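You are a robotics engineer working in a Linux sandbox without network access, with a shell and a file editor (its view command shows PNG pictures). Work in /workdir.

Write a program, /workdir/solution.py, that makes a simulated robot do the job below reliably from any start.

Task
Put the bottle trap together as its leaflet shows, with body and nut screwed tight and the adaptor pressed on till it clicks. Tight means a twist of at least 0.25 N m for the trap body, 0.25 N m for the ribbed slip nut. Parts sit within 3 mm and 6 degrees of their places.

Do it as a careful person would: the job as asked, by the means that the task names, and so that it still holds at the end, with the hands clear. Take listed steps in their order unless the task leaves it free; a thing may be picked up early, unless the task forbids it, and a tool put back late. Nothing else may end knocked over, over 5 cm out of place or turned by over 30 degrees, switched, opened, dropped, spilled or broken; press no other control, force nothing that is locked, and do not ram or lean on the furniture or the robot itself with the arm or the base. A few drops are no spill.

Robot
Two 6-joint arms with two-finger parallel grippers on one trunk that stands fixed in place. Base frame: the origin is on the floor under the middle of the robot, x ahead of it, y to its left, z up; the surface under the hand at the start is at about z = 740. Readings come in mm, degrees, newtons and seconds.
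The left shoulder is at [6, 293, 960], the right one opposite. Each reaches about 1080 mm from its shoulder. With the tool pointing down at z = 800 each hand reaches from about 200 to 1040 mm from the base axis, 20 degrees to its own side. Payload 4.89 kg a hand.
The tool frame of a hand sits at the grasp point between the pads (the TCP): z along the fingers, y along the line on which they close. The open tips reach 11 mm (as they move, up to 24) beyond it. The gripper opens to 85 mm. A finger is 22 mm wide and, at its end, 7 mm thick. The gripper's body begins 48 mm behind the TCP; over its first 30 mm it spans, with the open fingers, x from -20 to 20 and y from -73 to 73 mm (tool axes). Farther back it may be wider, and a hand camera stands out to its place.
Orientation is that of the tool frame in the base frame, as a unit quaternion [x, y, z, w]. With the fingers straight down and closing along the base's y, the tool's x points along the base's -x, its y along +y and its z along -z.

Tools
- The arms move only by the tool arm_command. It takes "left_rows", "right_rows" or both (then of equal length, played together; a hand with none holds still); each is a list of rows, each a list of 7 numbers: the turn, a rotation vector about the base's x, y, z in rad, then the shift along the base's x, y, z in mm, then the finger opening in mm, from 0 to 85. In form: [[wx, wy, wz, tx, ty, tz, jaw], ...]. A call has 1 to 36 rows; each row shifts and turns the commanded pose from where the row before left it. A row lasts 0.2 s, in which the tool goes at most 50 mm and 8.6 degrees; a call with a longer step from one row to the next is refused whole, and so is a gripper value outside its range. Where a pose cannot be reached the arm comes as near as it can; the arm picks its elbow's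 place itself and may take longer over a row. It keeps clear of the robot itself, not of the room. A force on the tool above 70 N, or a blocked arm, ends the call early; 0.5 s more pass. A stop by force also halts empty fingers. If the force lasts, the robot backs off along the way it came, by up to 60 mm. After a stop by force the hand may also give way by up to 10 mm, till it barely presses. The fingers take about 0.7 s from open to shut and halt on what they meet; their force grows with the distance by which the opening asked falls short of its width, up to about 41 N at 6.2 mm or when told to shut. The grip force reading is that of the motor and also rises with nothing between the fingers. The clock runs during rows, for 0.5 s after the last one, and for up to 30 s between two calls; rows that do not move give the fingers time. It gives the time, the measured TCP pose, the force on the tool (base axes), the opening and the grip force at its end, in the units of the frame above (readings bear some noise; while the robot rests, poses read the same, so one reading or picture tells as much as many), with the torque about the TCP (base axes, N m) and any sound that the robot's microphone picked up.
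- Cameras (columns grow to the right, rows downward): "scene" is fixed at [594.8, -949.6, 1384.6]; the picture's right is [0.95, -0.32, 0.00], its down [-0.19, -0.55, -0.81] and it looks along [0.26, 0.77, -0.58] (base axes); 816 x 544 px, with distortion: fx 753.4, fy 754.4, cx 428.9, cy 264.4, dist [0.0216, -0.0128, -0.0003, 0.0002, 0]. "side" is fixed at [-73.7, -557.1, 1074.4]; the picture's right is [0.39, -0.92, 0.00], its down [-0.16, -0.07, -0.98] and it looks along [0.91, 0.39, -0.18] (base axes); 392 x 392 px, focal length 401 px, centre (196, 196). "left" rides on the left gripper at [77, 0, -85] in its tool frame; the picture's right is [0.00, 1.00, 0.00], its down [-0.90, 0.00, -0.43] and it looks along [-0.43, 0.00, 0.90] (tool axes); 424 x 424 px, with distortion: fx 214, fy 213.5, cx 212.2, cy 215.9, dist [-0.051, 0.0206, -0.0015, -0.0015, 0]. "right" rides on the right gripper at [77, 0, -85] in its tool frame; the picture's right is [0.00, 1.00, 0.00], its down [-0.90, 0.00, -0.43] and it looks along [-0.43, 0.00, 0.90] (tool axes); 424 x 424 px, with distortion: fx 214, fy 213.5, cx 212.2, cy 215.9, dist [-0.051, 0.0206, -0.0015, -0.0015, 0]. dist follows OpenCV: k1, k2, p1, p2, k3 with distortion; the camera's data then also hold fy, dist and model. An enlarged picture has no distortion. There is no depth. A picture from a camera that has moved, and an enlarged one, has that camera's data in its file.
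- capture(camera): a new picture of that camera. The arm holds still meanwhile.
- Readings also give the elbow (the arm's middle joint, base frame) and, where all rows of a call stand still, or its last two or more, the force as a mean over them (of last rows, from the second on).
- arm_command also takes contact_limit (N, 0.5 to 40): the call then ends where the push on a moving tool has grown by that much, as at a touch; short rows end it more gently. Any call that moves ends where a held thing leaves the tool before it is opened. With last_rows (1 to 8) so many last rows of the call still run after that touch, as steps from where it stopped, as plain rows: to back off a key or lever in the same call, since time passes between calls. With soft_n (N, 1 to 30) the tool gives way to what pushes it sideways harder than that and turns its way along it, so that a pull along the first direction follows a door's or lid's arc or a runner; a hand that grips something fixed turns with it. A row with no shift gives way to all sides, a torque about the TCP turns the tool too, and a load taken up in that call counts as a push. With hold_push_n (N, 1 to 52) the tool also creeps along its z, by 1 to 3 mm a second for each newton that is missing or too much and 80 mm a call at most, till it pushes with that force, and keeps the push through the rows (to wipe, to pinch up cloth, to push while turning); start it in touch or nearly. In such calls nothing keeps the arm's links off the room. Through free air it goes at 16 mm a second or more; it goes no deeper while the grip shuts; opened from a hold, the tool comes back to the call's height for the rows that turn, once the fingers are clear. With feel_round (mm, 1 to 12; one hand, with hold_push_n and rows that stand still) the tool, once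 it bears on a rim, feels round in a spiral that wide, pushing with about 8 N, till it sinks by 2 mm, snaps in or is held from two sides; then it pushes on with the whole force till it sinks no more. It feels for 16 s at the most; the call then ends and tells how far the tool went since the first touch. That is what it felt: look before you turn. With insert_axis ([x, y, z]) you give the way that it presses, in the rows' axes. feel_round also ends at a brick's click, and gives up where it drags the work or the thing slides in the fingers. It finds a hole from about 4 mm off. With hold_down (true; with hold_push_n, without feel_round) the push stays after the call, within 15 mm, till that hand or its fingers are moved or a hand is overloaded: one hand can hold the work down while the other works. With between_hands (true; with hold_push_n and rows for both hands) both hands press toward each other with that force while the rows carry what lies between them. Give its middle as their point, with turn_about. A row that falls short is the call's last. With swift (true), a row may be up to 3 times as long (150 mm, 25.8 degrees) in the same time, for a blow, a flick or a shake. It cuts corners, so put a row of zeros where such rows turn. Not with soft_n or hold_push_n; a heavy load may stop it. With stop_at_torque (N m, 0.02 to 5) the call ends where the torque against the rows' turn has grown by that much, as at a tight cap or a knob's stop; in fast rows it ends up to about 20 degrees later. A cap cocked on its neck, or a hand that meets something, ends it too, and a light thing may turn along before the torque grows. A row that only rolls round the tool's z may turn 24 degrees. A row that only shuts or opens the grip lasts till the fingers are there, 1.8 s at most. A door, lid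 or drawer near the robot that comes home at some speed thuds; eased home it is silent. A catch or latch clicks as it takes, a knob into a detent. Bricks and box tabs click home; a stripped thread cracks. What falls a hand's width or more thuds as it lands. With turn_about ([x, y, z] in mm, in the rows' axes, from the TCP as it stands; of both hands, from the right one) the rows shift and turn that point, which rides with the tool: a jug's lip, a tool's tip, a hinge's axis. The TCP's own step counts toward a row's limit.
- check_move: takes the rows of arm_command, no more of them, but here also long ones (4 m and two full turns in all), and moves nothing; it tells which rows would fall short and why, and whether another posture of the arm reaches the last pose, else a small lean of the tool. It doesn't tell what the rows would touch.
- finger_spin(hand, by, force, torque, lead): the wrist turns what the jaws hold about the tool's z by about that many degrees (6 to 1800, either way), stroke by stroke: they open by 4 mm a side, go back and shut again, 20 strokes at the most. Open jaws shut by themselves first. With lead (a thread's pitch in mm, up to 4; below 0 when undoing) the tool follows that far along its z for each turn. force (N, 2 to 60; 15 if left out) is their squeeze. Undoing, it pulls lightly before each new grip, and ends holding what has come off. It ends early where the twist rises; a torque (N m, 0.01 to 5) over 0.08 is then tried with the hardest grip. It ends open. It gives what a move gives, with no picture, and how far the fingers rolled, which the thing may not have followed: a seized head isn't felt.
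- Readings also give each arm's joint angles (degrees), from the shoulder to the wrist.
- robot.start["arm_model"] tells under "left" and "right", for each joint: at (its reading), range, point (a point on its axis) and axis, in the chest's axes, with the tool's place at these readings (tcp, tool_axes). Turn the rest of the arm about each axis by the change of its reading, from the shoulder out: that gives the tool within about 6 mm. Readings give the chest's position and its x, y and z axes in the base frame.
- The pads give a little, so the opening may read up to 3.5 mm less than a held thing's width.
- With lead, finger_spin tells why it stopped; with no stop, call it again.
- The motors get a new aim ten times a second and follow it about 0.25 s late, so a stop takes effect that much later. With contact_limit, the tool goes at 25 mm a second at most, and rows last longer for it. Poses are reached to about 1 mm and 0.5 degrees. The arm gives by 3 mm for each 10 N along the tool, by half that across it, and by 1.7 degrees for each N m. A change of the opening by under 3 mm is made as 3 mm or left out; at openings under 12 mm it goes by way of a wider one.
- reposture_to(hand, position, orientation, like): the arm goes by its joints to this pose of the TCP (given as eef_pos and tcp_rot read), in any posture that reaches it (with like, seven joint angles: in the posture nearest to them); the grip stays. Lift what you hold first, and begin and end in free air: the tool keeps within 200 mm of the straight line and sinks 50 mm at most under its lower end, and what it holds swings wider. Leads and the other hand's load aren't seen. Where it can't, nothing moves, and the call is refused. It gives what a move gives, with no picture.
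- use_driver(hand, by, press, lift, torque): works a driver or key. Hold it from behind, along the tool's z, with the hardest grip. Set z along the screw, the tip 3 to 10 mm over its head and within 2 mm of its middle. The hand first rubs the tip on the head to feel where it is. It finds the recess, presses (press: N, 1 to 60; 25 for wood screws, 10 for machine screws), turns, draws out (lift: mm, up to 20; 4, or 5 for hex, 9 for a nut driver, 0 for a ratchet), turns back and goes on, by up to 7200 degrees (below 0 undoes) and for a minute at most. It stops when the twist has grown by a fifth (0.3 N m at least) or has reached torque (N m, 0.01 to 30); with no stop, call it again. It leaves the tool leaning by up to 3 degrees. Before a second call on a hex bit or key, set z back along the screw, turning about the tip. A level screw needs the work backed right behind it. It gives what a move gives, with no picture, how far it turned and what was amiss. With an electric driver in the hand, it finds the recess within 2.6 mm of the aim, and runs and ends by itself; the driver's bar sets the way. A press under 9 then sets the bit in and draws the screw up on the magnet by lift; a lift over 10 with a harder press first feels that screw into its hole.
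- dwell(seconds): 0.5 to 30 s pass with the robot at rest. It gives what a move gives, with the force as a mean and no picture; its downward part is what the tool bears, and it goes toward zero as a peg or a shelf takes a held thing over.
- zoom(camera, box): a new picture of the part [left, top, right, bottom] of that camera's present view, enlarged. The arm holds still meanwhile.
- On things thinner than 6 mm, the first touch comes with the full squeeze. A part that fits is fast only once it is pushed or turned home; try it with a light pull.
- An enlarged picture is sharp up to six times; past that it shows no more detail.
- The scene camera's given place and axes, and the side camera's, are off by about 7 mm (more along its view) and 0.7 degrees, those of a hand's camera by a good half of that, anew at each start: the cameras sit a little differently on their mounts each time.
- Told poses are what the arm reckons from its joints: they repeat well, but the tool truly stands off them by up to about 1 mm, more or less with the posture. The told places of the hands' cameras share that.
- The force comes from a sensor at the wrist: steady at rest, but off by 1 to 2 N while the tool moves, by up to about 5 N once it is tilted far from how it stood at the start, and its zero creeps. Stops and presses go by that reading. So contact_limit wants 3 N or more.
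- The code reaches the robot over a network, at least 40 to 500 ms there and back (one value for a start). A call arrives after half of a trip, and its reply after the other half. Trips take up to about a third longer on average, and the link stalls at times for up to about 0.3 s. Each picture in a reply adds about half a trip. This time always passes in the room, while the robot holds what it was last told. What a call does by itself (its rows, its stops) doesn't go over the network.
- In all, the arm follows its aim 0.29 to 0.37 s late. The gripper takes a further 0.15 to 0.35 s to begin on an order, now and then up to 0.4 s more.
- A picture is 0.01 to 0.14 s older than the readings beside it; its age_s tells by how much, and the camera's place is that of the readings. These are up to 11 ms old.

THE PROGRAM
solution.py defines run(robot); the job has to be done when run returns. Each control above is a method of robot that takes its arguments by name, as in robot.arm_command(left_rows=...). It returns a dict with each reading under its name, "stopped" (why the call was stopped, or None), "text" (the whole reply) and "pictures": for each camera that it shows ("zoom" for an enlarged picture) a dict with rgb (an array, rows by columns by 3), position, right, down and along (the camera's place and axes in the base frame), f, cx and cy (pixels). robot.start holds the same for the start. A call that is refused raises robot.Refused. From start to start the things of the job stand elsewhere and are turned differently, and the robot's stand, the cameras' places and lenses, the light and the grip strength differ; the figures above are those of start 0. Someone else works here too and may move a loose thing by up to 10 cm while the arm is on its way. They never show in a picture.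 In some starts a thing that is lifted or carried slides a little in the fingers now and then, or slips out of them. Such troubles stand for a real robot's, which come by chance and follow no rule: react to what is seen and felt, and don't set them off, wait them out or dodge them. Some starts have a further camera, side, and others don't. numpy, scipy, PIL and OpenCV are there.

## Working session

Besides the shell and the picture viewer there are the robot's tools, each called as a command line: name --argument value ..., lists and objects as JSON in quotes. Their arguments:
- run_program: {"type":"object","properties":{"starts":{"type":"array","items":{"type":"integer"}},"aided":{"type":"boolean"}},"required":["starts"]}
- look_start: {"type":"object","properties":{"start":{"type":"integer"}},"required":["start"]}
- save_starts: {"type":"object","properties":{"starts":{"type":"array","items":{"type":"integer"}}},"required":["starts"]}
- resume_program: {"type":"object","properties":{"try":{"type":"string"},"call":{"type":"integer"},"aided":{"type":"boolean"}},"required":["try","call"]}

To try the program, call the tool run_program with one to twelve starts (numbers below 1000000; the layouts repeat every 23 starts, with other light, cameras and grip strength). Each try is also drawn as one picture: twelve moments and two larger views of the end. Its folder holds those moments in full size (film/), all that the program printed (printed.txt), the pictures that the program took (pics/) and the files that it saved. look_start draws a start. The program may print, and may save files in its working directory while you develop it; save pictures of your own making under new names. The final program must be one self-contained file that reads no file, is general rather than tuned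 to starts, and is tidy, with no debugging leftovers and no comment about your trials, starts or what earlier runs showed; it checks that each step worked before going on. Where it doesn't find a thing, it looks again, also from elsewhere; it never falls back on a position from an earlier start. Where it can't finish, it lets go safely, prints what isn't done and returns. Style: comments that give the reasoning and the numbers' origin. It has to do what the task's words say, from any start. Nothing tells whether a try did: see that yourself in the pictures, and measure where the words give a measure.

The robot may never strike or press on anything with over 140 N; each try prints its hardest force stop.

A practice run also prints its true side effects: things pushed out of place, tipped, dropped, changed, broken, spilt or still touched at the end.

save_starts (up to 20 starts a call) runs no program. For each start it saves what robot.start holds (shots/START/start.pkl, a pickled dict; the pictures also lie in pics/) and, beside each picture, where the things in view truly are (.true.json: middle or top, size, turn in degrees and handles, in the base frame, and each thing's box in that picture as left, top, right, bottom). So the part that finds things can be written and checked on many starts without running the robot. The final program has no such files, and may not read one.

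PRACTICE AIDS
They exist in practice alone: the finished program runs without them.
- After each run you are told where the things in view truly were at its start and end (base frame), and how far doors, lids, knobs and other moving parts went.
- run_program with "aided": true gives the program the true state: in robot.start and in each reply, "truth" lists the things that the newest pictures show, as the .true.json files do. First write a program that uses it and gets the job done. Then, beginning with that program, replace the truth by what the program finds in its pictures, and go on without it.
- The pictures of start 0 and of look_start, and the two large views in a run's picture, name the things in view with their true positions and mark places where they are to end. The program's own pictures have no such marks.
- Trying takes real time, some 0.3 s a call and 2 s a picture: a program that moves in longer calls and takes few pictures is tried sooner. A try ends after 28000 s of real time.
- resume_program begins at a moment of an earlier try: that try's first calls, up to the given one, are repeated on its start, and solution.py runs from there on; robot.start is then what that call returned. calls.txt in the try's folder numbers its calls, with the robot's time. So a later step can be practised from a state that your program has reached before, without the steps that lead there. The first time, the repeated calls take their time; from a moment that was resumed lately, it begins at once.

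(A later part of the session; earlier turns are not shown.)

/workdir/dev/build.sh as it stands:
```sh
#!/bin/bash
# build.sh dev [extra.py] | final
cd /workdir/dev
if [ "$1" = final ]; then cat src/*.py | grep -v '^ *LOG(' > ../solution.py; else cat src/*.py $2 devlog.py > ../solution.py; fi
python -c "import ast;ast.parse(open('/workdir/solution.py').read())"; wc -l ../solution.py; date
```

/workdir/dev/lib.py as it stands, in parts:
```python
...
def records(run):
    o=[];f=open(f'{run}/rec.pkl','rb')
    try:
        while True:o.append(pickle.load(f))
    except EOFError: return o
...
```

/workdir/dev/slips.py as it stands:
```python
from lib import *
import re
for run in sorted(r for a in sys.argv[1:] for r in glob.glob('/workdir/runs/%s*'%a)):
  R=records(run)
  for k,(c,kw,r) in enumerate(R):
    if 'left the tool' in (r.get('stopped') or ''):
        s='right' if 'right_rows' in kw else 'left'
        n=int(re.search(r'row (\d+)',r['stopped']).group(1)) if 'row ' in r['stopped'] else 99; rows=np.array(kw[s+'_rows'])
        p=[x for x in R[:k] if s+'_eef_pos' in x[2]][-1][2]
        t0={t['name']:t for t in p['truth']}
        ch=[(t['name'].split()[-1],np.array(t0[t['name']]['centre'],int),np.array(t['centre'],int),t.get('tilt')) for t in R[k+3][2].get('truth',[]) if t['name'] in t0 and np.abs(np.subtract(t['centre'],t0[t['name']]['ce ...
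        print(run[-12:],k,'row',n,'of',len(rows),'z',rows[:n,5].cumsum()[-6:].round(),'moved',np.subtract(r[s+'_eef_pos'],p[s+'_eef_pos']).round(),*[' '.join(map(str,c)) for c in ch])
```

```bash
cd /workdir/dev; python - <<'E'
from lib import *
for r in sorted(glob.glob('../runs/03[3457]*')):
    R=records(r);o=[]
    for i,(k,kw,x) in enumerate(R):
        if k=='finger_spin':
            t0=[y['time_s'] for _,_,y in R[:i] if 'time_s' in y][-1]
            o.append('%d/%d %.0fs %s'%(x['fingers rolled'],x['strokes'],x['time_s']-t0,'T' if x['stopped'] and 'torque asked' in x['stopped'] else x['text'].split('strokes')[-1]))
    g=max(x.get('left_gripper_force',0) for _,_,x in R)
    print(r[8:],g,o)
E
```

```text
033_start57 24.6 ['725/7 65s T']
033_start58 29.4 ['728/7 66s T', '754/7 67s T']
033_start59 27.4 ['713/7 64s T', '738/7 63s T']
033_start62 31.3 ['734/7 67s T', '761/7 68s T']
033_start64 30.2 ['739/7 65s T', '764/7 65s T']
033_start65 34.1 ['723/7 66s T', '713/7 67s T']
033_start66 30.3 ['729/7 64s T', '739/7 67s T']
033_start67 27.4 ['722/7 66s T', '747/7 66s T']
034_start68 44.7 ['743/6 65s T', '732/7 67s T']
034_start69 30.4 ['713/7 66s T', '743/7 68s T']
034_start72 31.1 ['735/7 67s T', '745/7 67s T']
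034_start73 42.8 ['712/7 67s T', '737/7 66s T']
034_start76 29.5 ['726/7 66s T', '752/7 67s T']
034_start77 30.3 ['748/7 64s T', '738/7 67s T']
034_start80 36.2 ['721/7 68s T', '747/7 68s T']
034_start83 30.1 ['730/7 64s T', '736/7 67s T']
034_start84 29.2 ['747/7 66s T', '753/7 68s T']
034_start86 42.8 ['741/7 66s T', '736/7 67s T']
035_start87 43.0 ['712/7 69s T', '737/7 66s T']
035_start88 26.3 ['733/7 65s T', '739/7 64s T']
035_start89 29.1 ['725/7 64s T', '741/7 64s T']
035_start90 36.1 ['724/7 64s T', '739/7 65s T']
035_start91 24.9 ['717/6 65s T', '727/7 67s T']
035_start92 29.3 ['714/7 66s T', '739/7 65s T']
037_start1003 25.3 ['729/7 66s T', '735/7 66s T']
037_start2010 29.0 ['735/7 65s T', '736/7 67s T']
037_start2014 32.0 ['711/7 67s T', '736/7 66s T']
037_start2015 30.0 ['748/7 65s T', '739/7 65s T']
037_start2017 28.7 ['722/7 65s T', '728/7 65s T']
037_start2018 38.8 ['728/7 65s T', '738/7 64s T']
037_start2033 31.0 ['723/7 63s T', '738/7 64s T']
037_start2037 43.0 ['720/7 65s T', '736/7 66s T']
037_start2038 26.8 ['804/7 69s : 7', '0/2 13s T', '739/7 66s T']
037_start2040 31.8 ['711/7 65s T', '727/7 66s T']
```

run_program --starts '[2001,2002,2003,2004,2005,2006,2007,2008,2009,2011,2012,2013]' --aided true

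```text
start 2001: the program ran to its end; ended at 604 s after 255 calls; force stops 0; side effects: none; picture: runs/038_start2001/film.png
truly, at the start (base frame, mm): trap bowl middle [826.0, -227.0, 768.0], turned -31.0 degrees; scrap sieve middle [733.0, -166.0, 775.0], turned -12.0 degrees; bowl seal middle [947.0, -335.0, 743.0], turned -54.0 degrees; inlet tube middle [882.0, -109.0, 785.0], turned 115.0 degrees; tube washer middle [784.0, -344.0, 743.0], turned -15.0 degrees; trap body middle [845.0, -410.0, 780.0], turned -151.0 degrees; ribbed slip nut middle [687.0, -328.0, 752.0], turned -142.0 degrees; waste adaptor middle [664.0, -232.0, 758.0], turned 77.0 degrees; wooden linen tray middle [573.0, -530.0, 751.0], turned -135.0 degrees; hand towel middle [374.0, -633.0, 760.0], its own corners [[469.0, -670.0, 741.0], [438.0, -578.0, 741.0], [220.0, -633.0, 741.0], [390.0, -614.0, 768.0]], 24% lying open
truly, at the end (base frame, mm): trap bowl middle [564.0, -256.0, 768.0], turned -37.0 degrees; scrap sieve middle [564.0, -256.0, 779.0], turned -139.0 degrees; bowl seal middle [564.0, -256.0, 777.0], turned -89.0 degrees; inlet tube middle [564.0, -255.0, 884.0], turned 16.0 degrees; tube washer middle [564.0, -255.0, 864.0], turned -14.0 degrees; trap body middle [551.0, -262.0, 821.0], turned -156.0 degrees; ribbed slip nut middle [564.0, -256.0, 860.0], turned -165.0 degrees; waste adaptor middle [564.0, -255.0, 931.0], turned 63.0 degrees; wooden linen tray middle [573.0, -530.0, 751.0], turned -135.0 degrees

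start 2002: the program ran to its end; ended at 667 s after 267 calls; force stops 0; side effects: none; picture: runs/038_start2002/film.png
truly, at the start (base frame, mm): trap bowl middle [837.0, -133.0, 768.0], turned -136.0 degrees; scrap sieve middle [996.0, -281.0, 775.0], turned -137.0 degrees; bowl seal middle [947.0, -216.0, 743.0], turned 20.0 degrees; inlet tube middle [845.0, -229.0, 785.0], turned 35.0 degrees; tube washer middle [916.0, -353.0, 743.0], turned -47.0 degrees; trap body middle [784.0, -281.0, 780.0], turned 140.0 degrees; ribbed slip nut middle [891.0, -64.0, 752.0], turned 87.0 degrees; waste adaptor middle [841.0, -384.0, 758.0], turned -122.0 degrees; wooden linen tray middle [679.0, -495.0, 751.0], turned -135.0 degrees; hand towel middle [480.0, -597.0, 760.0], its own corners [[575.0, -635.0, 741.0], [544.0, -543.0, 741.0], [325.0, -598.0, 741.0], [496.0, -579.0, 768.0]], 24% lying open
truly, at the end (base frame, mm): trap bowl middle [789.0, -112.0, 768.0], turned -136.0 degrees; scrap sieve middle [789.0, -112.0, 779.0], turned 178.0 degrees; bowl seal middle [788.0, -112.0, 777.0], turned -136.0 degrees; inlet tube middle [788.0, -112.0, 884.0], turned 16.0 degrees; tube washer middle [789.0, -112.0, 864.0], turned -105.0 degrees; trap body middle [775.0, -107.0, 821.0], turned 159.0 degrees; ribbed slip nut middle [789.0, -112.0, 860.0], turned 54.0 degrees; waste adaptor middle [788.0, -113.0, 931.0], turned -107.0 degrees; wooden linen tray middle [679.0, -495.0, 751.0], turned -135.0 degrees

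start 2003: the program ran to its end; ended at 653 s after 261 calls; force stops 0; side effects: none; picture: runs/038_start2003/film.png
truly, at the start (base frame, mm): trap bowl middle [913.0, -191.0, 768.0], turned -8.0 degrees; scrap sieve middle [790.0, -119.0, 775.0], turned -150.0 degrees; bowl seal middle [877.0, -366.0, 743.0], turned -37.0 degrees; inlet tube middle [756.0, -289.0, 785.0], turned -81.0 degrees; tube washer middle [875.0, -105.0, 743.0], turned -76.0 degrees; trap body middle [1035.0, -264.0, 780.0], turned -87.0 degrees; ribbed slip nut middle [850.0, -263.0, 752.0], turned -37.0 degrees; waste adaptor middle [704.0, -227.0, 758.0], turned -161.0 degrees; wooden linen tray middle [679.0, -495.0, 751.0], turned -135.0 degrees; hand towel middle [480.0, -597.0, 760.0], its own corners [[575.0, -635.0, 741.0], [544.0, -543.0, 741.0], [325.0, -598.0, 741.0], [496.0, -579.0, 768.0]], 24% lying open
truly, at the end (base frame, mm): trap bowl middle [708.0, -189.0, 768.0], turned -8.0 degrees; scrap sieve middle [707.0, -190.0, 779.0], turned 120.0 degrees; bowl seal middle [708.0, -189.0, 777.0], turned -38.0 degrees; inlet tube middle [708.0, -189.0, 884.0], turned -112.0 degrees; tube washer middle [707.0, -190.0, 864.0], turned -84.0 degrees; trap body middle [701.0, -202.0, 821.0], turned -116.0 degrees; ribbed slip nut middle [708.0, -189.0, 860.0], turned -66.0 degrees; waste adaptor middle [708.0, -189.0, 931.0], turned 179.0 degrees; wooden linen tray middle [679.0, -495.0, 751.0], turned -135.0 degrees

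start 2004: the program ran to its end; ended at 600 s after 247 calls; force stops 0; side effects: none; picture: runs/038_start2004/film.png
truly, at the start (base frame, mm): trap bowl middle [814.0, -380.0, 768.0], turned -127.0 degrees; scrap sieve middle [911.0, -442.0, 775.0], turned -134.0 degrees; bowl seal middle [938.0, -325.0, 743.0], turned -95.0 degrees; inlet tube middle [806.0, -488.0, 785.0], turned -128.0 degrees; tube washer middle [906.0, -195.0, 743.0], turned 132.0 degrees; trap body middle [642.0, -314.0, 780.0], turned -14.0 degrees; ribbed slip nut middle [809.0, -239.0, 752.0], turned -28.0 degrees; waste adaptor middle [762.0, -180.0, 758.0], turned -63.0 degrees; hand towel middle [445.0, -703.0, 760.0], its own corners [[540.0, -741.0, 741.0], [509.0, -649.0, 741.0], [290.0, -704.0, 741.0], [460.0, -685.0, 768.0]], 24% lying open; wooden linen tray middle [643.0, -601.0, 751.0], turned -135.0 degrees
truly, at the end (base frame, mm): trap bowl middle [691.0, -273.0, 768.0], turned -136.0 degrees; scrap sieve middle [692.0, -273.0, 779.0], turned 175.0 degrees; bowl seal middle [692.0, -273.0, 777.0], turned -104.0 degrees; inlet tube middle [691.0, -273.0, 884.0], turned -133.0 degrees; tube washer middle [692.0, -274.0, 864.0], turned 138.0 degrees; trap body middle [705.0, -277.0, 821.0], turned -17.0 degrees; ribbed slip nut middle [691.0, -273.0, 860.0], turned -97.0 degrees; waste adaptor middle [691.0, -273.0, 931.0], turned 27.0 degrees; wooden linen tray middle [643.0, -601.0, 751.0], turned -135.0 degrees
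Trying again: something has been moved.

start 2005: the program ran to its end; ended at 1033 s after 412 calls; force stops 0; side effects: none; picture: runs/038_start2005/film.png
truly, at the start (base frame, mm): trap bowl middle [659.0, -188.0, 768.0], turned 141.0 degrees; scrap sieve middle [897.0, -77.0, 775.0], turned -64.0 degrees; bowl seal middle [872.0, -245.0, 743.0], turned -88.0 degrees; inlet tube middle [750.0, -270.0, 785.0], turned -70.0 degrees; tube washer middle [965.0, -115.0, 743.0], turned 137.0 degrees; trap body middle [927.0, -347.0, 780.0], turned 143.0 degrees; ribbed slip nut middle [727.0, -128.0, 752.0], turned -123.0 degrees; waste adaptor middle [848.0, -150.0, 758.0], turned -137.0 degrees; wooden linen tray middle [643.0, -460.0, 751.0], turned -135.0 degrees; hand towel middle [445.0, -562.0, 760.0], its own corners [[540.0, -600.0, 741.0], [509.0, -508.0, 741.0], [290.0, -562.0, 741.0], [461.0, -544.0, 768.0]], 24% lying open
truly, at the end (base frame, mm): trap bowl middle [636.0, -187.0, 768.0], turned 136.0 degrees; scrap sieve middle [636.0, -186.0, 779.0], turned -60.0 degrees; bowl seal middle [636.0, -187.0, 777.0], turned -80.0 degrees; inlet tube middle [635.0, -187.0, 884.0], turned 151.0 degrees; tube washer middle [635.0, -187.0, 864.0], turned -1.0 degrees; trap body middle [625.0, -178.0, 821.0], turned 142.0 degrees; ribbed slip nut middle [636.0, -187.0, 860.0], turned -175.0 degrees; waste adaptor middle [635.0, -187.0, 931.0], turned -167.0 degrees; wooden linen tray middle [643.0, -460.0, 751.0], turned -135.0 degrees
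Trying again: stopped in row 25 (right hand): the held thing left the tool; the commanded pose is now the measured one.
Trying again: something has been moved.
Trying again: stopped in row 12 (right hand): the held thing left the tool; the commanded pose is now the measured one.
Trying again: stopped in row 17 (right hand): the held thing left the tool; the commanded pose is now the measured one.
Trying again: something has been moved.
Trying again: stopped in row 10 (right hand): the held thing left the tool; the commanded pose is now the measured one.

start 2006: the program ran to its end; ended at 613 s after 271 calls; force stops 0; side effects: none; picture: runs/038_start2006/film.png
truly, at the start (base frame, mm): trap bowl middle [759.0, -377.0, 768.0], turned 61.0 degrees; scrap sieve middle [852.0, -109.0, 775.0], turned -50.0 degrees; bowl seal middle [898.0, -454.0, 743.0], turned -33.0 degrees; inlet tube middle [715.0, -282.0, 785.0], turned 2.0 degrees; tube washer middle [897.0, -185.0, 743.0], turned -21.0 degrees; trap body middle [960.0, -281.0, 780.0], turned 89.0 degrees; ribbed slip nut middle [716.0, -156.0, 752.0], turned 53.0 degrees; waste adaptor middle [774.0, -206.0, 758.0], turned 102.0 degrees; wooden linen tray middle [608.0, -566.0, 751.0], turned -135.0 degrees; hand towel middle [410.0, -668.0, 760.0], its own corners [[505.0, -706.0, 741.0], [473.0, -614.0, 741.0], [255.0, -668.0, 741.0], [425.0, -650.0, 768.0]], 24% lying open
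truly, at the end (base frame, mm): trap bowl middle [615.0, -282.0, 768.0], turned 62.0 degrees; scrap sieve middle [614.0, -281.0, 779.0], turned -131.0 degrees; bowl seal middle [615.0, -282.0, 777.0], turned -33.0 degrees; inlet tube middle [614.0, -281.0, 884.0], turned -45.0 degrees; tube washer middle [614.0, -282.0, 864.0], turned -16.0 degrees; trap body middle [618.0, -268.0, 821.0], turned 77.0 degrees; ribbed slip nut middle [615.0, -282.0, 860.0], turned -15.0 degrees; waste adaptor middle [614.0, -281.0, 931.0], turned 103.0 degrees; wooden linen tray middle [608.0, -566.0, 751.0], turned -135.0 degrees
Trying again: the fingers met something on their way to the bowl.

start 2007: the program ran to its end; ended at 703 s after 314 calls; force stops 0; side effects: none; picture: runs/038_start2007/film.png
truly, at the start (base frame, mm): trap bowl middle [754.0, -350.0, 768.0], turned 10.0 degrees; scrap sieve middle [978.0, -208.0, 775.0], turned 114.0 degrees; bowl seal middle [897.0, -143.0, 743.0], turned 9.0 degrees; inlet tube middle [833.0, -458.0, 785.0], turned -176.0 degrees; tube washer middle [819.0, -225.0, 743.0], turned 137.0 degrees; trap body middle [888.0, -276.0, 780.0], turned 148.0 degrees; ribbed slip nut middle [725.0, -235.0, 752.0], turned -146.0 degrees; waste adaptor middle [640.0, -288.0, 758.0], turned 109.0 degrees; wooden linen tray middle [608.0, -566.0, 751.0], turned -135.0 degrees; hand towel middle [410.0, -668.0, 760.0], its own corners [[505.0, -706.0, 741.0], [473.0, -614.0, 741.0], [255.0, -668.0, 741.0], [425.0, -650.0, 768.0]], 24% lying open
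truly, at the end (base frame, mm): trap bowl middle [704.0, -196.0, 768.0], turned 32.0 degrees; scrap sieve middle [704.0, -196.0, 779.0], turned 30.0 degrees; bowl seal middle [704.0, -195.0, 777.0], turned -161.0 degrees; inlet tube middle [704.0, -195.0, 884.0], turned 179.0 degrees; tube washer middle [704.0, -196.0, 864.0], turned 145.0 degrees; trap body middle [694.0, -185.0, 821.0], turned 133.0 degrees; ribbed slip nut middle [704.0, -196.0, 860.0], turned 172.0 degrees; waste adaptor middle [704.0, -195.0, 931.0], turned 138.0 degrees; wooden linen tray middle [608.0, -566.0, 751.0], turned -135.0 degrees
Trying again: something has been moved.
Trying again: stopped in row 5 (right hand): the held thing left the tool; the commanded pose is now the measured one.

start 2008: the program ran to its end; ended at 578 s after 244 calls; force stops 0; side effects: none; picture: runs/038_start2008/film.png
truly, at the start (base frame, mm): trap bowl middle [788.0, -66.0, 768.0], turned 166.0 degrees; scrap sieve middle [847.0, -204.0, 775.0], turned 75.0 degrees; bowl seal middle [626.0, -213.0, 743.0], turned 145.0 degrees; inlet tube middle [776.0, -400.0, 785.0], turned 139.0 degrees; tube washer middle [679.0, -322.0, 743.0], turned -162.0 degrees; trap body middle [917.0, -316.0, 780.0], turned 22.0 degrees; ribbed slip nut middle [778.0, -292.0, 752.0], turned -51.0 degrees; waste adaptor middle [754.0, -172.0, 758.0], turned 72.0 degrees; wooden linen tray middle [573.0, -530.0, 751.0], turned -135.0 degrees; leaflet middle [1031.0, -502.0, 873.0], turned -135.0 degrees; hand towel middle [374.0, -633.0, 760.0], its own corners [[469.0, -671.0, 741.0], [438.0, -579.0, 741.0], [219.0, -633.0, 741.0], [390.0, -614.0, 768.0]], 24% lying open
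truly, at the end (base frame, mm): trap bowl middle [697.0, -128.0, 768.0], turned 158.0 degrees; scrap sieve middle [696.0, -128.0, 779.0], turned -9.0 degrees; bowl seal middle [696.0, -129.0, 777.0], turned -180.0 degrees; inlet tube middle [696.0, -129.0, 884.0], turned 124.0 degrees; tube washer middle [697.0, -128.0, 864.0], turned -144.0 degrees; trap body middle [710.0, -124.0, 821.0], turned 17.0 degrees; ribbed slip nut middle [697.0, -128.0, 860.0], turned -53.0 degrees; waste adaptor middle [696.0, -129.0, 931.0], turned 53.0 degrees; wooden linen tray middle [573.0, -530.0, 751.0], turned -135.0 degrees

start 2009: the program ran to its end; ended at 634 s after 279 calls; force stops 0; side effects: none; picture: runs/038_start2009/film.png
truly, at the start (base frame, mm): trap bowl middle [895.0, -208.0, 768.0], turned -149.0 degrees; scrap sieve middle [825.0, -288.0, 775.0], turned -142.0 degrees; bowl seal middle [815.0, -71.0, 743.0], turned 20.0 degrees; inlet tube middle [702.0, -265.0, 785.0], turned -32.0 degrees; tube washer middle [931.0, -333.0, 743.0], turned 173.0 degrees; trap body middle [999.0, -248.0, 780.0], turned 0.0 degrees; ribbed slip nut middle [793.0, -171.0, 752.0], turned -43.0 degrees; waste adaptor middle [901.0, -29.0, 758.0], turned -166.0 degrees; hand towel middle [480.0, -597.0, 760.0], its own corners [[575.0, -635.0, 741.0], [544.0, -543.0, 741.0], [325.0, -598.0, 741.0], [496.0, -579.0, 768.0]], 24% lying open; wooden linen tray middle [679.0, -495.0, 751.0], turned -135.0 degrees
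truly, at the end (base frame, mm): trap bowl middle [688.0, -205.0, 768.0], turned -149.0 degrees; scrap sieve middle [687.0, -206.0, 779.0], turned 142.0 degrees; bowl seal middle [687.0, -205.0, 777.0], turned -11.0 degrees; inlet tube middle [687.0, -204.0, 884.0], turned -46.0 degrees; tube washer middle [687.0, -204.0, 864.0], turned -165.0 degrees; trap body middle [697.0, -216.0, 821.0], turned -49.0 degrees; ribbed slip nut middle [688.0, -205.0, 860.0], turned 33.0 degrees; waste adaptor middle [687.0, -204.0, 931.0], turned 105.0 degrees; wooden linen tray middle [679.0, -495.0, 751.0], turned -135.0 degrees

start 2011: the program ran to its end; ended at 616 s after 244 calls; force stops 0; side effects: none; picture: runs/038_start2011/film.png
truly, at the start (base frame, mm): trap bowl middle [797.0, -414.0, 768.0], turned -71.0 degrees; scrap sieve middle [583.0, -282.0, 775.0], turned 129.0 degrees; bowl seal middle [726.0, -220.0, 743.0], turned 43.0 degrees; inlet tube middle [875.0, -376.0, 785.0], turned -144.0 degrees; tube washer middle [834.0, -330.0, 743.0], turned 124.0 degrees; trap body middle [869.0, -247.0, 780.0], turned -133.0 degrees; ribbed slip nut middle [788.0, -172.0, 752.0], turned 37.0 degrees; waste adaptor middle [647.0, -338.0, 758.0], turned -67.0 degrees; wooden linen tray middle [608.0, -566.0, 751.0], turned -135.0 degrees; hand towel middle [410.0, -668.0, 760.0], its own corners [[505.0, -706.0, 741.0], [473.0, -614.0, 741.0], [255.0, -668.0, 741.0], [425.0, -650.0, 768.0]], 24% lying open
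truly, at the end (base frame, mm): trap bowl middle [681.0, -218.0, 768.0], turned -53.0 degrees; scrap sieve middle [680.0, -218.0, 779.0], turned 52.0 degrees; bowl seal middle [681.0, -218.0, 777.0], turned 4.0 degrees; inlet tube middle [680.0, -217.0, 884.0], turned 169.0 degrees; tube washer middle [680.0, -218.0, 864.0], turned 139.0 degrees; trap body middle [668.0, -225.0, 821.0], turned -150.0 degrees; ribbed slip nut middle [681.0, -218.0, 860.0], turned -6.0 degrees; waste adaptor middle [680.0, -217.0, 931.0], turned -52.0 degrees; wooden linen tray middle [608.0, -566.0, 751.0], turned -135.0 degrees
Trying again: the way to the seal is not clear.

start 2012: the program ran to its end; ended at 566 s after 239 calls; force stops 0; side effects: none; picture: runs/038_start2012/film.png
truly, at the start (base frame, mm): trap bowl middle [864.0, -250.0, 768.0], turned 46.0 degrees; scrap sieve middle [720.0, -320.0, 775.0], turned 138.0 degrees; bowl seal middle [866.0, -107.0, 743.0], turned -65.0 degrees; inlet tube middle [919.0, -365.0, 785.0], turned -160.0 degrees; tube washer middle [701.0, -207.0, 743.0], turned 33.0 degrees; trap body middle [851.0, -470.0, 780.0], turned 27.0 degrees; ribbed slip nut middle [781.0, -283.0, 752.0], turned 52.0 degrees; waste adaptor middle [798.0, -195.0, 758.0], turned -129.0 degrees; wooden linen tray middle [608.0, -566.0, 751.0], turned -135.0 degrees; hand towel middle [410.0, -668.0, 760.0], its own corners [[505.0, -706.0, 741.0], [473.0, -614.0, 741.0], [255.0, -668.0, 741.0], [425.0, -650.0, 768.0]], 24% lying open
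truly, at the end (base frame, mm): trap bowl middle [619.0, -280.0, 768.0], turned 46.0 degrees; scrap sieve middle [619.0, -279.0, 779.0], turned 48.0 degrees; bowl seal middle [619.0, -280.0, 777.0], turned 130.0 degrees; inlet tube middle [619.0, -279.0, 884.0], turned 160.0 degrees; tube washer middle [619.0, -279.0, 864.0], turned 129.0 degrees; trap body middle [633.0, -275.0, 821.0], turned 17.0 degrees; ribbed slip nut middle [619.0, -280.0, 860.0], turned 25.0 degrees; waste adaptor middle [619.0, -279.0, 931.0], turned -144.0 degrees; wooden linen tray middle [608.0, -566.0, 751.0], turned -135.0 degrees

start 2013: the program ran to its end; ended at 629 s after 256 calls; force stops 0; side effects: none; picture: runs/038_start2013/film.png
truly, at the start (base frame, mm): trap bowl middle [900.0, -380.0, 768.0], turned 37.0 degrees; scrap sieve middle [697.0, -231.0, 775.0], turned 92.0 degrees; bowl seal middle [769.0, -283.0, 743.0], turned -97.0 degrees; inlet tube middle [979.0, -183.0, 785.0], turned -43.0 degrees; tube washer middle [792.0, -166.0, 743.0], turned 110.0 degrees; trap body middle [874.0, -97.0, 780.0], turned -168.0 degrees; ribbed slip nut middle [889.0, -219.0, 752.0], turned -45.0 degrees; waste adaptor middle [806.0, -21.0, 758.0], turned -51.0 degrees; wooden linen tray middle [643.0, -460.0, 751.0], turned -135.0 degrees; hand towel middle [445.0, -562.0, 760.0], its own corners [[540.0, -600.0, 741.0], [509.0, -508.0, 741.0], [290.0, -562.0, 741.0], [460.0, -544.0, 768.0]], 24% lying open
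truly, at the end (base frame, mm): trap bowl middle [699.0, -127.0, 768.0], turned 54.0 degrees; scrap sieve middle [699.0, -128.0, 779.0], turned 13.0 degrees; bowl seal middle [700.0, -128.0, 777.0], turned -80.0 degrees; inlet tube middle [699.0, -127.0, 884.0], turned -73.0 degrees; tube washer middle [699.0, -127.0, 864.0], turned 136.0 degrees; trap body middle [685.0, -127.0, 821.0], turned 178.0 degrees; ribbed slip nut middle [699.0, -127.0, 860.0], turned -49.0 degrees; waste adaptor middle [699.0, -127.0, 931.0], turned -80.0 degrees; wooden linen tray middle [643.0, -460.0, 751.0], turned -135.0 degrees
```

```bash
cd /workdir/dev; python slips.py 038; grep -h "SETBACK\|gone\|seeking" ../runs/038_start2005/log.txt | sed 's/the commanded pose is now the measured one//; s/the held thing left the too//g' | cut -c1-200; echo; grep -h -B5 -A6 "SETBACK" ../runs/038_start2006/log.txt | cut -c1-220
```

```text
38_start2005 68 row 25 of 26 z [24. 24. 39. 54. 69. 84.] moved [-148. -203.   69.] sieve [841 -42 795] [ 721 -320  757] 105
38_start2005 215 row 12 of 14 z [15. 31. 46. 62. 77. 92.] moved [-59.  27.  82.] tube [ 751 -271  813] [ 964 -319  756] 90
38_start2005 233 row 17 of 23 z [45. 49. 52. 55. 57. 59.] moved [-35.   2.  58.] tube [ 964 -318  784] [ 948 -341  756] 90
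38_start2005 308 row 10 of 14 z [ 0.  0. -0. -0. -0. -0.] moved [-97.  58.   0.] washer [ 966 -115  757] [916 -87 743] 0
38_start2007 71 row 5 of 9 z [ 0. -0. -0. -0. -0.] moved [-26.  37.   0.] bowl [ 747 -256  788] [ 740 -246  768] 0
SETBACK stopped in row 25 (right hand): l;  | #68 t164 z909.5 F[-0.1, -0.5, -1.1] Tz-0.01 g7.6/0    {sieve [717, -333] y95.0 t105 [718, 796]}
 seeking ['sieve']
 seeking ['sieve']
SETBACK something has been moved | #97 t227 z854.9 F[-0.4, 0.2, -0.7] Tz0.01 g32.8/0   {sieve [803, -325] y43.0 t105 [720, 794]}
SETBACK stopped in row 12 (right hand): l;  | #215 t543 z942.1 F[0.4, -0.4, -1.5] Tz-0.02 g20.9/0    {tube [793, -303] y175.0 t90 [738, 774]}
 seeking ['tube']
SETBACK stopped in row 17 (right hand): l;  | #233 t585 z859.6 F[0.8, 0.7, -2.7] Tz0.05 g20.9/0    {tube [948, -341] y37.0 t90 [734, 778]}
 seeking ['tube']
 gone tube (0.01 0.17)
SETBACK something has been moved | #260 t641 z853.6 F[0.4, -0.3, -2.3] Tz0.11 g48.2/0   {tube [910, -364] y133.0 t90 [737, 775]}
SETBACK stopped in row 10 (right hand): l;  | #308 t747 z778.4 F[0.3, -0.5, -1.5] Tz0.02 g0.0/24    {washer [916, -87] y137.0 t0 [740, 747]}
 seeking ['washer']

survey [('washer', 3, 0.52), ('body', 3, 0.44), ('nut', 3, 0.42), ('bowl', 3, 0.43), ('sieve', 3, 0.49), ('adaptor', 3, 0.29), ('seal', 2, 0.38), ('tube', 3, 0.35)]
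mount [-3. 2.32 0.67 0.29 0.07 -0.02] 0.29 [-0.35 -0.01 -0.94 0.39 0.24 -0.86 0.16 -0.34 0.17]
dock [ 613.67 -283.13 740. ] -0.00 []
 inspect bowl 0.09 (155.20 0.68 [-0.2 0.07 -0.05]) v1
 inspect bowl 179.91 (29.53 0.45 [-0.19 0.09 -0.33]) v2
SETBACK the fingers met something on their way to the bowl | #26 t65 z812.7 F[-0.1, 0.6, 0.8] Tz0.00 g68.3/0  the force on the tool chang  {bowl [705, -364] y63.0 t0 [740, 796]}
 seeking ['bowl']
dock [ 613.67 -283.13 740. ] -0.00 []
 inspect bowl 0.12 (154.32 0.68 [-0.2 0.25 -0.03]) v3
 inspect bowl 179.88 (33.78 0.47 [-0.19 0.27 -0.29]) v4
picked bowl [ 0.39 0.54 -0.26] lean 0.09 roll -112.97 | #39 t91 z804.3 F[0, 0.1, 0.1] Tz0.02 g51.3/36  
 held bowl 0.66 0.66 moved [-0.18 0.55 -0.23] axis [-0.2 -0.24] v5
```

```bash
cd /workdir/dev; ./build.sh final; cp ../solution.py final_039.py; awk 'length>120{print FNR": "length}' ../solution.py; grep -n "LOG\|open(\|truth\|pickle" ../solution.py; grep -n -i "trial\|earlier\|\bruns\?\b\|starts\? [0-9]" ../solution.py | cut -c1-150
```

```text
1762 ../solution.py
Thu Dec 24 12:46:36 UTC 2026
120:    The corners run from the foot up the outside and down the inside.
146:                    run = np.array([(r2 - r) * np.cos(t), (r2 - r) * np.sin(t), z2 - z])
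147:                    points.append([r * np.cos(t), r * np.sin(t), z] + share * run)
148:                    tangents.append(np.tile(unit(run), (count, 1)))
500:        """Chamfers put like edges 1 mm apart, so the match is run from many seeds and the best kept."""
687:        """Run rows of a turn and a shift; tells why they were stopped, if they were."""
1360:TIGHT = 0.4  # the 0.25 asked for, 0.05 that a thread takes to run, and a margin for the sensor
1715:        """Fit the next part, from wherever an earlier attempt has left it."""
1750:def run(robot):
```

run_program --starts '[3000,3001,3002,3003,3004,3005,3006,3007,3008,3009,3010,3011]'

```text
start 3000: the program ran to its end; ended at 586 s after 228 calls; force stops 0; side effects: none; picture: runs/039_start3000/film.png
truly, at the start (base frame, mm): trap bowl middle [797.0, -414.0, 768.0], turned -71.0 degrees; scrap sieve middle [583.0, -282.0, 775.0], turned 129.0 degrees; bowl seal middle [726.0, -220.0, 743.0], turned 43.0 degrees; inlet tube middle [875.0, -376.0, 785.0], turned -144.0 degrees; tube washer middle [834.0, -330.0, 743.0], turned 124.0 degrees; trap body middle [869.0, -247.0, 780.0], turned -133.0 degrees; ribbed slip nut middle [788.0, -172.0, 752.0], turned 37.0 degrees; waste adaptor middle [647.0, -338.0, 758.0], turned -67.0 degrees; wooden linen tray middle [608.0, -566.0, 751.0], turned -135.0 degrees; hand towel middle [410.0, -668.0, 760.0], its own corners [[505.0, -706.0, 741.0], [473.0, -614.0, 741.0], [255.0, -668.0, 741.0], [425.0, -650.0, 768.0]], 24% lying open
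truly, at the end (base frame, mm): trap bowl middle [684.0, -217.0, 768.0], turned -55.0 degrees; scrap sieve middle [683.0, -217.0, 779.0], turned 51.0 degrees; bowl seal middle [684.0, -217.0, 777.0], turned 36.0 degrees; inlet tube middle [683.0, -217.0, 884.0], turned -149.0 degrees; tube washer middle [683.0, -217.0, 864.0], turned 121.0 degrees; trap body middle [675.0, -228.0, 821.0], turned -130.0 degrees; ribbed slip nut middle [684.0, -217.0, 860.0], turned -27.0 degrees; waste adaptor middle [683.0, -217.0, 931.0], turned -52.0 degrees; wooden linen tray middle [608.0, -566.0, 751.0], turned -135.0 degrees

start 3001: the program ran to its end; ended at 660 s after 249 calls; force stops 0; side effects: none; picture: runs/039_start3001/film.png
truly, at the start (base frame, mm): trap bowl middle [864.0, -250.0, 768.0], turned 46.0 degrees; scrap sieve middle [720.0, -320.0, 775.0], turned 138.0 degrees; bowl seal middle [866.0, -107.0, 743.0], turned -65.0 degrees; inlet tube middle [919.0, -365.0, 785.0], turned -160.0 degrees; tube washer middle [701.0, -207.0, 743.0], turned 33.0 degrees; trap body middle [851.0, -470.0, 780.0], turned 27.0 degrees; ribbed slip nut middle [781.0, -283.0, 752.0], turned 52.0 degrees; waste adaptor middle [798.0, -195.0, 758.0], turned -129.0 degrees; wooden linen tray middle [608.0, -566.0, 751.0], turned -135.0 degrees; hand towel middle [410.0, -668.0, 760.0], its own corners [[505.0, -706.0, 741.0], [473.0, -614.0, 741.0], [255.0, -668.0, 741.0], [425.0, -650.0, 768.0]], 24% lying open
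truly, at the end (base frame, mm): trap bowl middle [619.0, -279.0, 768.0], turned 42.0 degrees; scrap sieve middle [618.0, -279.0, 779.0], turned 30.0 degrees; bowl seal middle [619.0, -279.0, 777.0], turned 110.0 degrees; inlet tube middle [619.0, -278.0, 884.0], turned 154.0 degrees; tube washer middle [619.0, -278.0, 864.0], turned 124.0 degrees; trap body middle [632.0, -273.0, 821.0], turned 25.0 degrees; ribbed slip nut middle [619.0, -279.0, 860.0], turned 41.0 degrees; waste adaptor middle [619.0, -278.0, 931.0], turned -160.0 degrees; wooden linen tray middle [608.0, -566.0, 751.0], turned -135.0 degrees
Trying again: the bowl is not in the fingers.

start 3002: the program ran to its end; ended at 620 s after 258 calls; force stops 0; side effects: none; picture: runs/039_start3002/film.png
truly, at the start (base frame, mm): trap bowl middle [900.0, -380.0, 768.0], turned 37.0 degrees; scrap sieve middle [697.0, -231.0, 775.0], turned 92.0 degrees; bowl seal middle [769.0, -282.0, 743.0], turned -97.0 degrees; inlet tube middle [979.0, -183.0, 785.0], turned -43.0 degrees; tube washer middle [792.0, -166.0, 743.0], turned 110.0 degrees; trap body middle [874.0, -97.0, 780.0], turned -168.0 degrees; ribbed slip nut middle [889.0, -219.0, 752.0], turned -45.0 degrees; waste adaptor middle [806.0, -21.0, 758.0], turned -51.0 degrees; hand towel middle [445.0, -562.0, 760.0], its own corners [[540.0, -600.0, 741.0], [509.0, -508.0, 741.0], [290.0, -562.0, 741.0], [461.0, -544.0, 768.0]], 24% lying open; wooden linen tray middle [643.0, -460.0, 751.0], turned -135.0 degrees
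truly, at the end (base frame, mm): trap bowl middle [699.0, -126.0, 768.0], turned 48.0 degrees; scrap sieve middle [699.0, -125.0, 779.0], turned 7.0 degrees; bowl seal middle [698.0, -126.0, 777.0], turned -89.0 degrees; inlet tube middle [699.0, -126.0, 884.0], turned -78.0 degrees; tube washer middle [699.0, -126.0, 864.0], turned 126.0 degrees; trap body middle [685.0, -124.0, 821.0], turned 171.0 degrees; ribbed slip nut middle [699.0, -126.0, 860.0], turned -78.0 degrees; waste adaptor middle [699.0, -126.0, 931.0], turned -80.0 degrees; wooden linen tray middle [643.0, -460.0, 751.0], turned -135.0 degrees
The washer does not show at its seat.
The washer does not show at its seat.

start 3003: the program ran to its end; ended at 621 s after 246 calls; force stops 0; side effects: none; picture: runs/039_start3003/film.png
truly, at the start (base frame, mm): trap bowl middle [761.0, 464.0, 768.0], turned -121.0 degrees; scrap sieve middle [538.0, 523.0, 775.0], turned 104.0 degrees; bowl seal middle [531.0, 419.0, 743.0], turned -115.0 degrees; inlet tube middle [620.0, 273.0, 785.0], turned 110.0 degrees; tube washer middle [808.0, 226.0, 743.0], turned 103.0 degrees; trap body middle [484.0, 283.0, 780.0], turned 64.0 degrees; ribbed slip nut middle [791.0, 318.0, 752.0], turned -129.0 degrees; waste adaptor middle [668.0, 360.0, 758.0], turned 162.0 degrees; wooden linen tray middle [680.0, 30.0, 751.0], turned -90.0 degrees; hand towel middle [612.0, -183.0, 760.0], its own corners [[706.0, -142.0, 741.0], [619.0, -99.0, 741.0], [503.0, -292.0, 741.0], [610.0, -159.0, 768.0]], 24% lying open
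truly, at the end (base frame, mm): trap bowl middle [479.0, 303.0, 768.0], turned -142.0 degrees; scrap sieve middle [479.0, 303.0, 779.0], turned 13.0 degrees; bowl seal middle [479.0, 303.0, 777.0], turned -131.0 degrees; inlet tube middle [479.0, 303.0, 884.0], turned 110.0 degrees; tube washer middle [479.0, 303.0, 864.0], turned 109.0 degrees; trap body middle [488.0, 314.0, 821.0], turned 51.0 degrees; ribbed slip nut middle [479.0, 303.0, 860.0], turned -177.0 degrees; waste adaptor middle [479.0, 303.0, 931.0], turned 162.0 degrees; hand towel middle [612.0, -183.0, 760.0], its own corners [[706.0, -142.0, 741.0], [619.0, -99.0, 741.0], [503.0, -292.0, 741.0], [610.0, -159.0, 768.0]], 24% lying open; wooden linen tray middle [680.0, 30.0, 751.0], turned -90.0 degrees

start 3004: the program ran to its end; ended at 655 s after 269 calls; force stops 0; side effects: none; picture: runs/039_start3004/film.png
truly, at the start (base frame, mm): trap bowl middle [688.0, 388.0, 768.0], turned 18.0 degrees; scrap sieve middle [414.0, 385.0, 775.0], turned -168.0 degrees; bowl seal middle [513.0, 449.0, 743.0], turned -90.0 degrees; inlet tube middle [478.0, 348.0, 785.0], turned -36.0 degrees; tube washer middle [678.0, 536.0, 743.0], turned -51.0 degrees; trap body middle [382.0, 460.0, 780.0], turned 176.0 degrees; ribbed slip nut middle [549.0, 533.0, 752.0], turned -121.0 degrees; waste adaptor middle [458.0, 253.0, 758.0], turned -77.0 degrees; wooden linen tray middle [580.0, 30.0, 751.0], turned -90.0 degrees; hand towel middle [512.0, -183.0, 760.0], its own corners [[606.0, -142.0, 741.0], [519.0, -99.0, 741.0], [403.0, -292.0, 741.0], [510.0, -159.0, 768.0]], 24% lying open
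truly, at the end (base frame, mm): trap bowl middle [364.0, 296.0, 768.0], turned 13.0 degrees; scrap sieve middle [364.0, 295.0, 779.0], turned 87.0 degrees; bowl seal middle [364.0, 296.0, 777.0], turned 154.0 degrees; inlet tube middle [364.0, 296.0, 884.0], turned -59.0 degrees; tube washer middle [364.0, 296.0, 864.0], turned -165.0 degrees; trap body middle [355.0, 307.0, 821.0], turned 129.0 degrees; ribbed slip nut middle [364.0, 296.0, 860.0], turned 105.0 degrees; waste adaptor middle [364.0, 296.0, 931.0], turned -90.0 degrees; wooden linen tray middle [580.0, 30.0, 751.0], turned -90.0 degrees; hand towel middle [512.0, -183.0, 760.0], its own corners [[606.0, -142.0, 741.0], [519.0, -99.0, 741.0], [403.0, -292.0, 741.0], [510.0, -159.0, 768.0]], 24% lying open

start 3005: the program ran to its end; ended at 621 s after 267 calls; force stops 0; side effects: none; picture: runs/039_start3005/film.png
truly, at the start (base frame, mm): trap bowl middle [853.0, -271.0, 768.0], turned -178.0 degrees; scrap sieve middle [947.0, -353.0, 775.0], turned -29.0 degrees; bowl seal middle [941.0, -143.0, 743.0], turned 130.0 degrees; inlet tube middle [755.0, -60.0, 785.0], turned -15.0 degrees; tube washer middle [776.0, -204.0, 743.0], turned 51.0 degrees; trap body middle [1070.0, -156.0, 780.0], turned -47.0 degrees; ribbed slip nut middle [874.0, -21.0, 752.0], turned 155.0 degrees; waste adaptor middle [718.0, -124.0, 758.0], turned 11.0 degrees; wooden linen tray middle [679.0, -424.0, 751.0], turned -135.0 degrees; hand towel middle [480.0, -527.0, 760.0], its own corners [[575.0, -564.0, 741.0], [544.0, -472.0, 741.0], [326.0, -527.0, 741.0], [496.0, -508.0, 768.0]], 24% lying open
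truly, at the end (base frame, mm): trap bowl middle [691.0, -139.0, 768.0], turned -160.0 degrees; scrap sieve middle [691.0, -139.0, 779.0], turned -105.0 degrees; bowl seal middle [691.0, -140.0, 777.0], turned 5.0 degrees; inlet tube middle [691.0, -139.0, 884.0], turned -61.0 degrees; tube washer middle [691.0, -139.0, 864.0], turned 83.0 degrees; trap body middle [687.0, -153.0, 821.0], turned -107.0 degrees; ribbed slip nut middle [691.0, -139.0, 860.0], turned 119.0 degrees; waste adaptor middle [691.0, -139.0, 931.0], turned 12.0 degrees; wooden linen tray middle [679.0, -424.0, 751.0], turned -135.0 degrees

start 3006: the program ran to its end; ended at 612 s after 259 calls; force stops 0; side effects: none; picture: runs/039_start3006/film.png
truly, at the start (base frame, mm): trap bowl middle [557.0, 526.0, 768.0], turned 113.0 degrees; scrap sieve middle [739.0, 338.0, 775.0], turned -166.0 degrees; bowl seal middle [686.0, 557.0, 743.0], turned 10.0 degrees; inlet tube middle [646.0, 314.0, 785.0], turned -22.0 degrees; tube washer middle [701.0, 438.0, 743.0], turned -97.0 degrees; trap body middle [805.0, 424.0, 780.0], turned -16.0 degrees; ribbed slip nut middle [877.0, 277.0, 752.0], turned 53.0 degrees; waste adaptor middle [534.0, 325.0, 758.0], turned 65.0 degrees; hand towel middle [662.0, -133.0, 760.0], its own corners [[756.0, -92.0, 741.0], [669.0, -49.0, 741.0], [553.0, -242.0, 741.0], [660.0, -109.0, 768.0]], 24% lying open; wooden linen tray middle [730.0, 80.0, 751.0], turned -90.0 degrees
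truly, at the end (base frame, mm): trap bowl middle [513.0, 353.0, 768.0], turned 91.0 degrees; scrap sieve middle [513.0, 354.0, 779.0], turned 148.0 degrees; bowl seal middle [513.0, 353.0, 777.0], turned -107.0 degrees; inlet tube middle [512.0, 353.0, 884.0], turned -27.0 degrees; tube washer middle [513.0, 353.0, 864.0], turned -94.0 degrees; trap body middle [525.0, 346.0, 821.0], turned -30.0 degrees; ribbed slip nut middle [513.0, 353.0, 860.0], turned 29.0 degrees; waste adaptor middle [512.0, 353.0, 931.0], turned 66.0 degrees; hand towel middle [662.0, -133.0, 760.0], its own corners [[756.0, -92.0, 741.0], [669.0, -49.0, 741.0], [553.0, -242.0, 741.0], [660.0, -109.0, 768.0]], 24% lying open; wooden linen tray middle [730.0, 80.0, 751.0], turned -90.0 degrees
Trying again: stopped in row 4 (left hand): the held thing left the tool; the commanded pose is now the measured one.

start 3007: the program ran to its end; ended at 729 s after 272 calls; force stops 0; side effects: none; picture: runs/039_start3007/film.png
truly, at the start (base frame, mm): trap bowl middle [757.0, 336.0, 768.0], turned 128.0 degrees; scrap sieve middle [609.0, 458.0, 775.0], turned -96.0 degrees; bowl seal middle [732.0, 477.0, 743.0], turned 70.0 degrees; inlet tube middle [602.0, 211.0, 785.0], turned -31.0 degrees; tube washer middle [710.0, 258.0, 743.0], turned 7.0 degrees; trap body middle [536.0, 424.0, 780.0], turned -96.0 degrees; ribbed slip nut middle [618.0, 379.0, 752.0], turned 158.0 degrees; waste adaptor middle [530.0, 231.0, 758.0], turned -9.0 degrees; wooden linen tray middle [680.0, 30.0, 751.0], turned -90.0 degrees; hand towel middle [612.0, -183.0, 760.0], its own corners [[706.0, -142.0, 741.0], [619.0, -99.0, 741.0], [503.0, -292.0, 741.0], [610.0, -159.0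, 768.0]], 24% lying open
truly, at the end (base frame, mm): trap bowl middle [459.0, 322.0, 768.0], turned 127.0 degrees; scrap sieve middle [460.0, 323.0, 779.0], turned -173.0 degrees; bowl seal middle [459.0, 323.0, 777.0], turned -44.0 degrees; inlet tube middle [459.0, 322.0, 884.0], turned -49.0 degrees; tube washer middle [459.0, 323.0, 864.0], turned 10.0 degrees; trap body middle [445.0, 324.0, 821.0], turned 174.0 degrees; ribbed slip nut middle [459.0, 322.0, 860.0], turned 110.0 degrees; waste adaptor middle [459.0, 322.0, 931.0], turned -157.0 degrees; hand towel middle [612.0, -183.0, 760.0], its own corners [[706.0, -142.0, 741.0], [619.0, -99.0, 741.0], [503.0, -292.0, 741.0], [610.0, -159.0, 768.0]], 24% lying open; wooden linen tray middle [680.0, 30.0, 751.0], turned -90.0 degrees
Trying again: the bowl is not in the fingers.

start 3008: the program ran to its end; ended at 671 s after 230 calls; force stops 0; side effects: none; picture: runs/039_start3008/film.png
truly, at the start (base frame, mm): trap bowl middle [766.0, -191.0, 768.0], turned -39.0 degrees; scrap sieve middle [932.0, -316.0, 775.0], turned 63.0 degrees; bowl seal middle [870.0, -116.0, 743.0], turned 74.0 degrees; inlet tube middle [982.0, -199.0, 785.0], turned -33.0 degrees; tube washer middle [907.0, -411.0, 743.0], turned 96.0 degrees; trap body middle [842.0, -291.0, 780.0], turned 37.0 degrees; ribbed slip nut middle [848.0, -497.0, 752.0], turned -118.0 degrees; waste adaptor middle [700.0, -261.0, 758.0], turned -97.0 degrees; hand towel middle [445.0, -633.0, 760.0], its own corners [[540.0, -670.0, 741.0], [509.0, -578.0, 741.0], [290.0, -633.0, 741.0], [461.0, -614.0, 768.0]], 24% lying open; wooden linen tray middle [643.0, -530.0, 751.0], turned -135.0 degrees
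truly, at the end (base frame, mm): trap bowl middle [740.0, -158.0, 768.0], turned -39.0 degrees; scrap sieve middle [739.0, -158.0, 779.0], turned -13.0 degrees; bowl seal middle [739.0, -158.0, 777.0], turned 76.0 degrees; inlet tube middle [739.0, -157.0, 884.0], turned -78.0 degrees; tube washer middle [740.0, -158.0, 864.0], turned 103.0 degrees; trap body middle [751.0, -149.0, 821.0], turned 39.0 degrees; ribbed slip nut middle [740.0, -158.0, 860.0], turned -114.0 degrees; waste adaptor middle [739.0, -157.0, 931.0], turned -67.0 degrees; wooden linen tray middle [643.0, -530.0, 751.0], turned -135.0 degrees

start 3009: the program ran to its end; ended at 606 s after 235 calls; force stops 0; side effects: none; picture: runs/039_start3009/film.png
truly, at the start (base frame, mm): trap bowl middle [808.0, -245.0, 768.0], turned -20.0 degrees; scrap sieve middle [1046.0, -437.0, 775.0], turned 5.0 degrees; bowl seal middle [942.0, -299.0, 743.0], turned 130.0 degrees; inlet tube middle [857.0, -554.0, 785.0], turned 148.0 degrees; tube washer middle [813.0, -438.0, 743.0], turned -57.0 degrees; trap body middle [881.0, -165.0, 780.0], turned 173.0 degrees; ribbed slip nut middle [835.0, -359.0, 752.0], turned -146.0 degrees; waste adaptor middle [688.0, -360.0, 758.0], turned 136.0 degrees; hand towel middle [480.0, -739.0, 760.0], its own corners [[575.0, -776.0, 741.0], [544.0, -684.0, 741.0], [326.0, -739.0, 741.0], [496.0, -720.0, 768.0]], 24% lying open; wooden linen tray middle [679.0, -636.0, 751.0], turned -135.0 degrees
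truly, at the end (base frame, mm): trap bowl middle [762.0, -280.0, 768.0], turned -21.0 degrees; scrap sieve middle [761.0, -279.0, 779.0], turned -71.0 degrees; bowl seal middle [762.0, -280.0, 777.0], turned 130.0 degrees; inlet tube middle [762.0, -279.0, 884.0], turned 122.0 degrees; tube washer middle [762.0, -280.0, 864.0], turned -26.0 degrees; trap body middle [766.0, -266.0, 821.0], turned 71.0 degrees; ribbed slip nut middle [762.0, -280.0, 860.0], turned -149.0 degrees; waste adaptor middle [762.0, -279.0, 931.0], turned -179.0 degrees; wooden linen tray middle [679.0, -636.0, 751.0], turned -135.0 degrees
Trying again: the bowl is not in the fingers.

start 3010: the program ran to its end; ended at 899 s after 386 calls; force stops 0; side effects: none; picture: runs/039_start3010/film.png
truly, at the start (base frame, mm): trap bowl middle [800.0, -333.0, 768.0], turned -40.0 degrees; scrap sieve middle [801.0, -189.0, 775.0], turned -20.0 degrees; bowl seal middle [646.0, -212.0, 743.0], turned -156.0 degrees; inlet tube middle [871.0, -435.0, 785.0], turned 114.0 degrees; tube washer middle [937.0, -241.0, 743.0], turned -133.0 degrees; trap body middle [958.0, -375.0, 780.0], turned 127.0 degrees; ribbed slip nut middle [750.0, -392.0, 752.0], turned -29.0 degrees; waste adaptor middle [680.0, -312.0, 758.0], turned 67.0 degrees; wooden linen tray middle [608.0, -566.0, 751.0], turned -135.0 degrees; hand towel middle [410.0, -668.0, 760.0], its own corners [[505.0, -706.0, 741.0], [473.0, -614.0, 741.0], [255.0, -668.0, 741.0], [425.0, -650.0, 768.0]], 24% lying open
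truly, at the end (base frame, mm): trap bowl middle [731.0, -162.0, 768.0], turned -22.0 degrees; scrap sieve middle [732.0, -163.0, 779.0], turned -102.0 degrees; bowl seal middle [732.0, -162.0, 777.0], turned 66.0 degrees; inlet tube middle [731.0, -162.0, 884.0], turned 84.0 degrees; tube washer middle [732.0, -162.0, 864.0], turned -126.0 degrees; trap body middle [743.0, -154.0, 821.0], turned 36.0 degrees; ribbed slip nut middle [731.0, -162.0, 860.0], turned -48.0 degrees; waste adaptor middle [731.0, -162.0, 931.0], turned 67.0 degrees; wooden linen tray middle [608.0, -566.0, 751.0], turned -135.0 degrees
Trying again: stopped in row 6 (right hand): the held thing left the tool; the commanded pose is now the measured one.
The seal does not show at its seat.
The seal does not show at its seat.
The seal does not show at its seat.
Trying again: the seal is not on the trap.
The seal does not show at its seat.
The seal does not show at its seat.
The seal does not show at its seat.
Trying again: the seal is not on the trap.
The seal does not show at its seat.
The seal does not show at its seat.
The seal does not show at its seat.
Trying again: the seal is not on the trap.
The seal does not show at its seat.

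start 3011: the program ran to its end; ended at 548 s after 225 calls; force stops 0; side effects: none; picture: runs/039_start3011/film.png
truly, at the start (base frame, mm): trap bowl middle [664.0, -326.0, 768.0], turned 86.0 degrees; scrap sieve middle [804.0, -217.0, 775.0], turned 24.0 degrees; bowl seal middle [810.0, -77.0, 743.0], turned -138.0 degrees; inlet tube middle [818.0, -321.0, 785.0], turned -66.0 degrees; tube washer middle [753.0, -389.0, 743.0], turned 4.0 degrees; trap body middle [950.0, -213.0, 780.0], turned -44.0 degrees; ribbed slip nut middle [921.0, -357.0, 752.0], turned -49.0 degrees; waste adaptor middle [761.0, -130.0, 758.0], turned 45.0 degrees; wooden linen tray middle [608.0, -566.0, 751.0], turned -135.0 degrees; hand towel middle [410.0, -668.0, 760.0], its own corners [[505.0, -706.0, 741.0], [473.0, -614.0, 741.0], [255.0, -668.0, 741.0], [425.0, -650.0, 768.0]], 24% lying open
truly, at the end (base frame, mm): trap bowl middle [621.0, -279.0, 768.0], turned 86.0 degrees; scrap sieve middle [620.0, -279.0, 779.0], turned -81.0 degrees; bowl seal middle [621.0, -279.0, 777.0], turned 147.0 degrees; inlet tube middle [621.0, -279.0, 884.0], turned -97.0 degrees; tube washer middle [621.0, -279.0, 864.0], turned -10.0 degrees; trap body middle [611.0, -289.0, 821.0], turned -134.0 degrees; ribbed slip nut middle [621.0, -279.0, 860.0], turned -86.0 degrees; waste adaptor middle [621.0, -279.0, 931.0], turned 30.0 degrees; wooden linen tray middle [608.0, -566.0, 751.0], turned -135.0 degrees
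```

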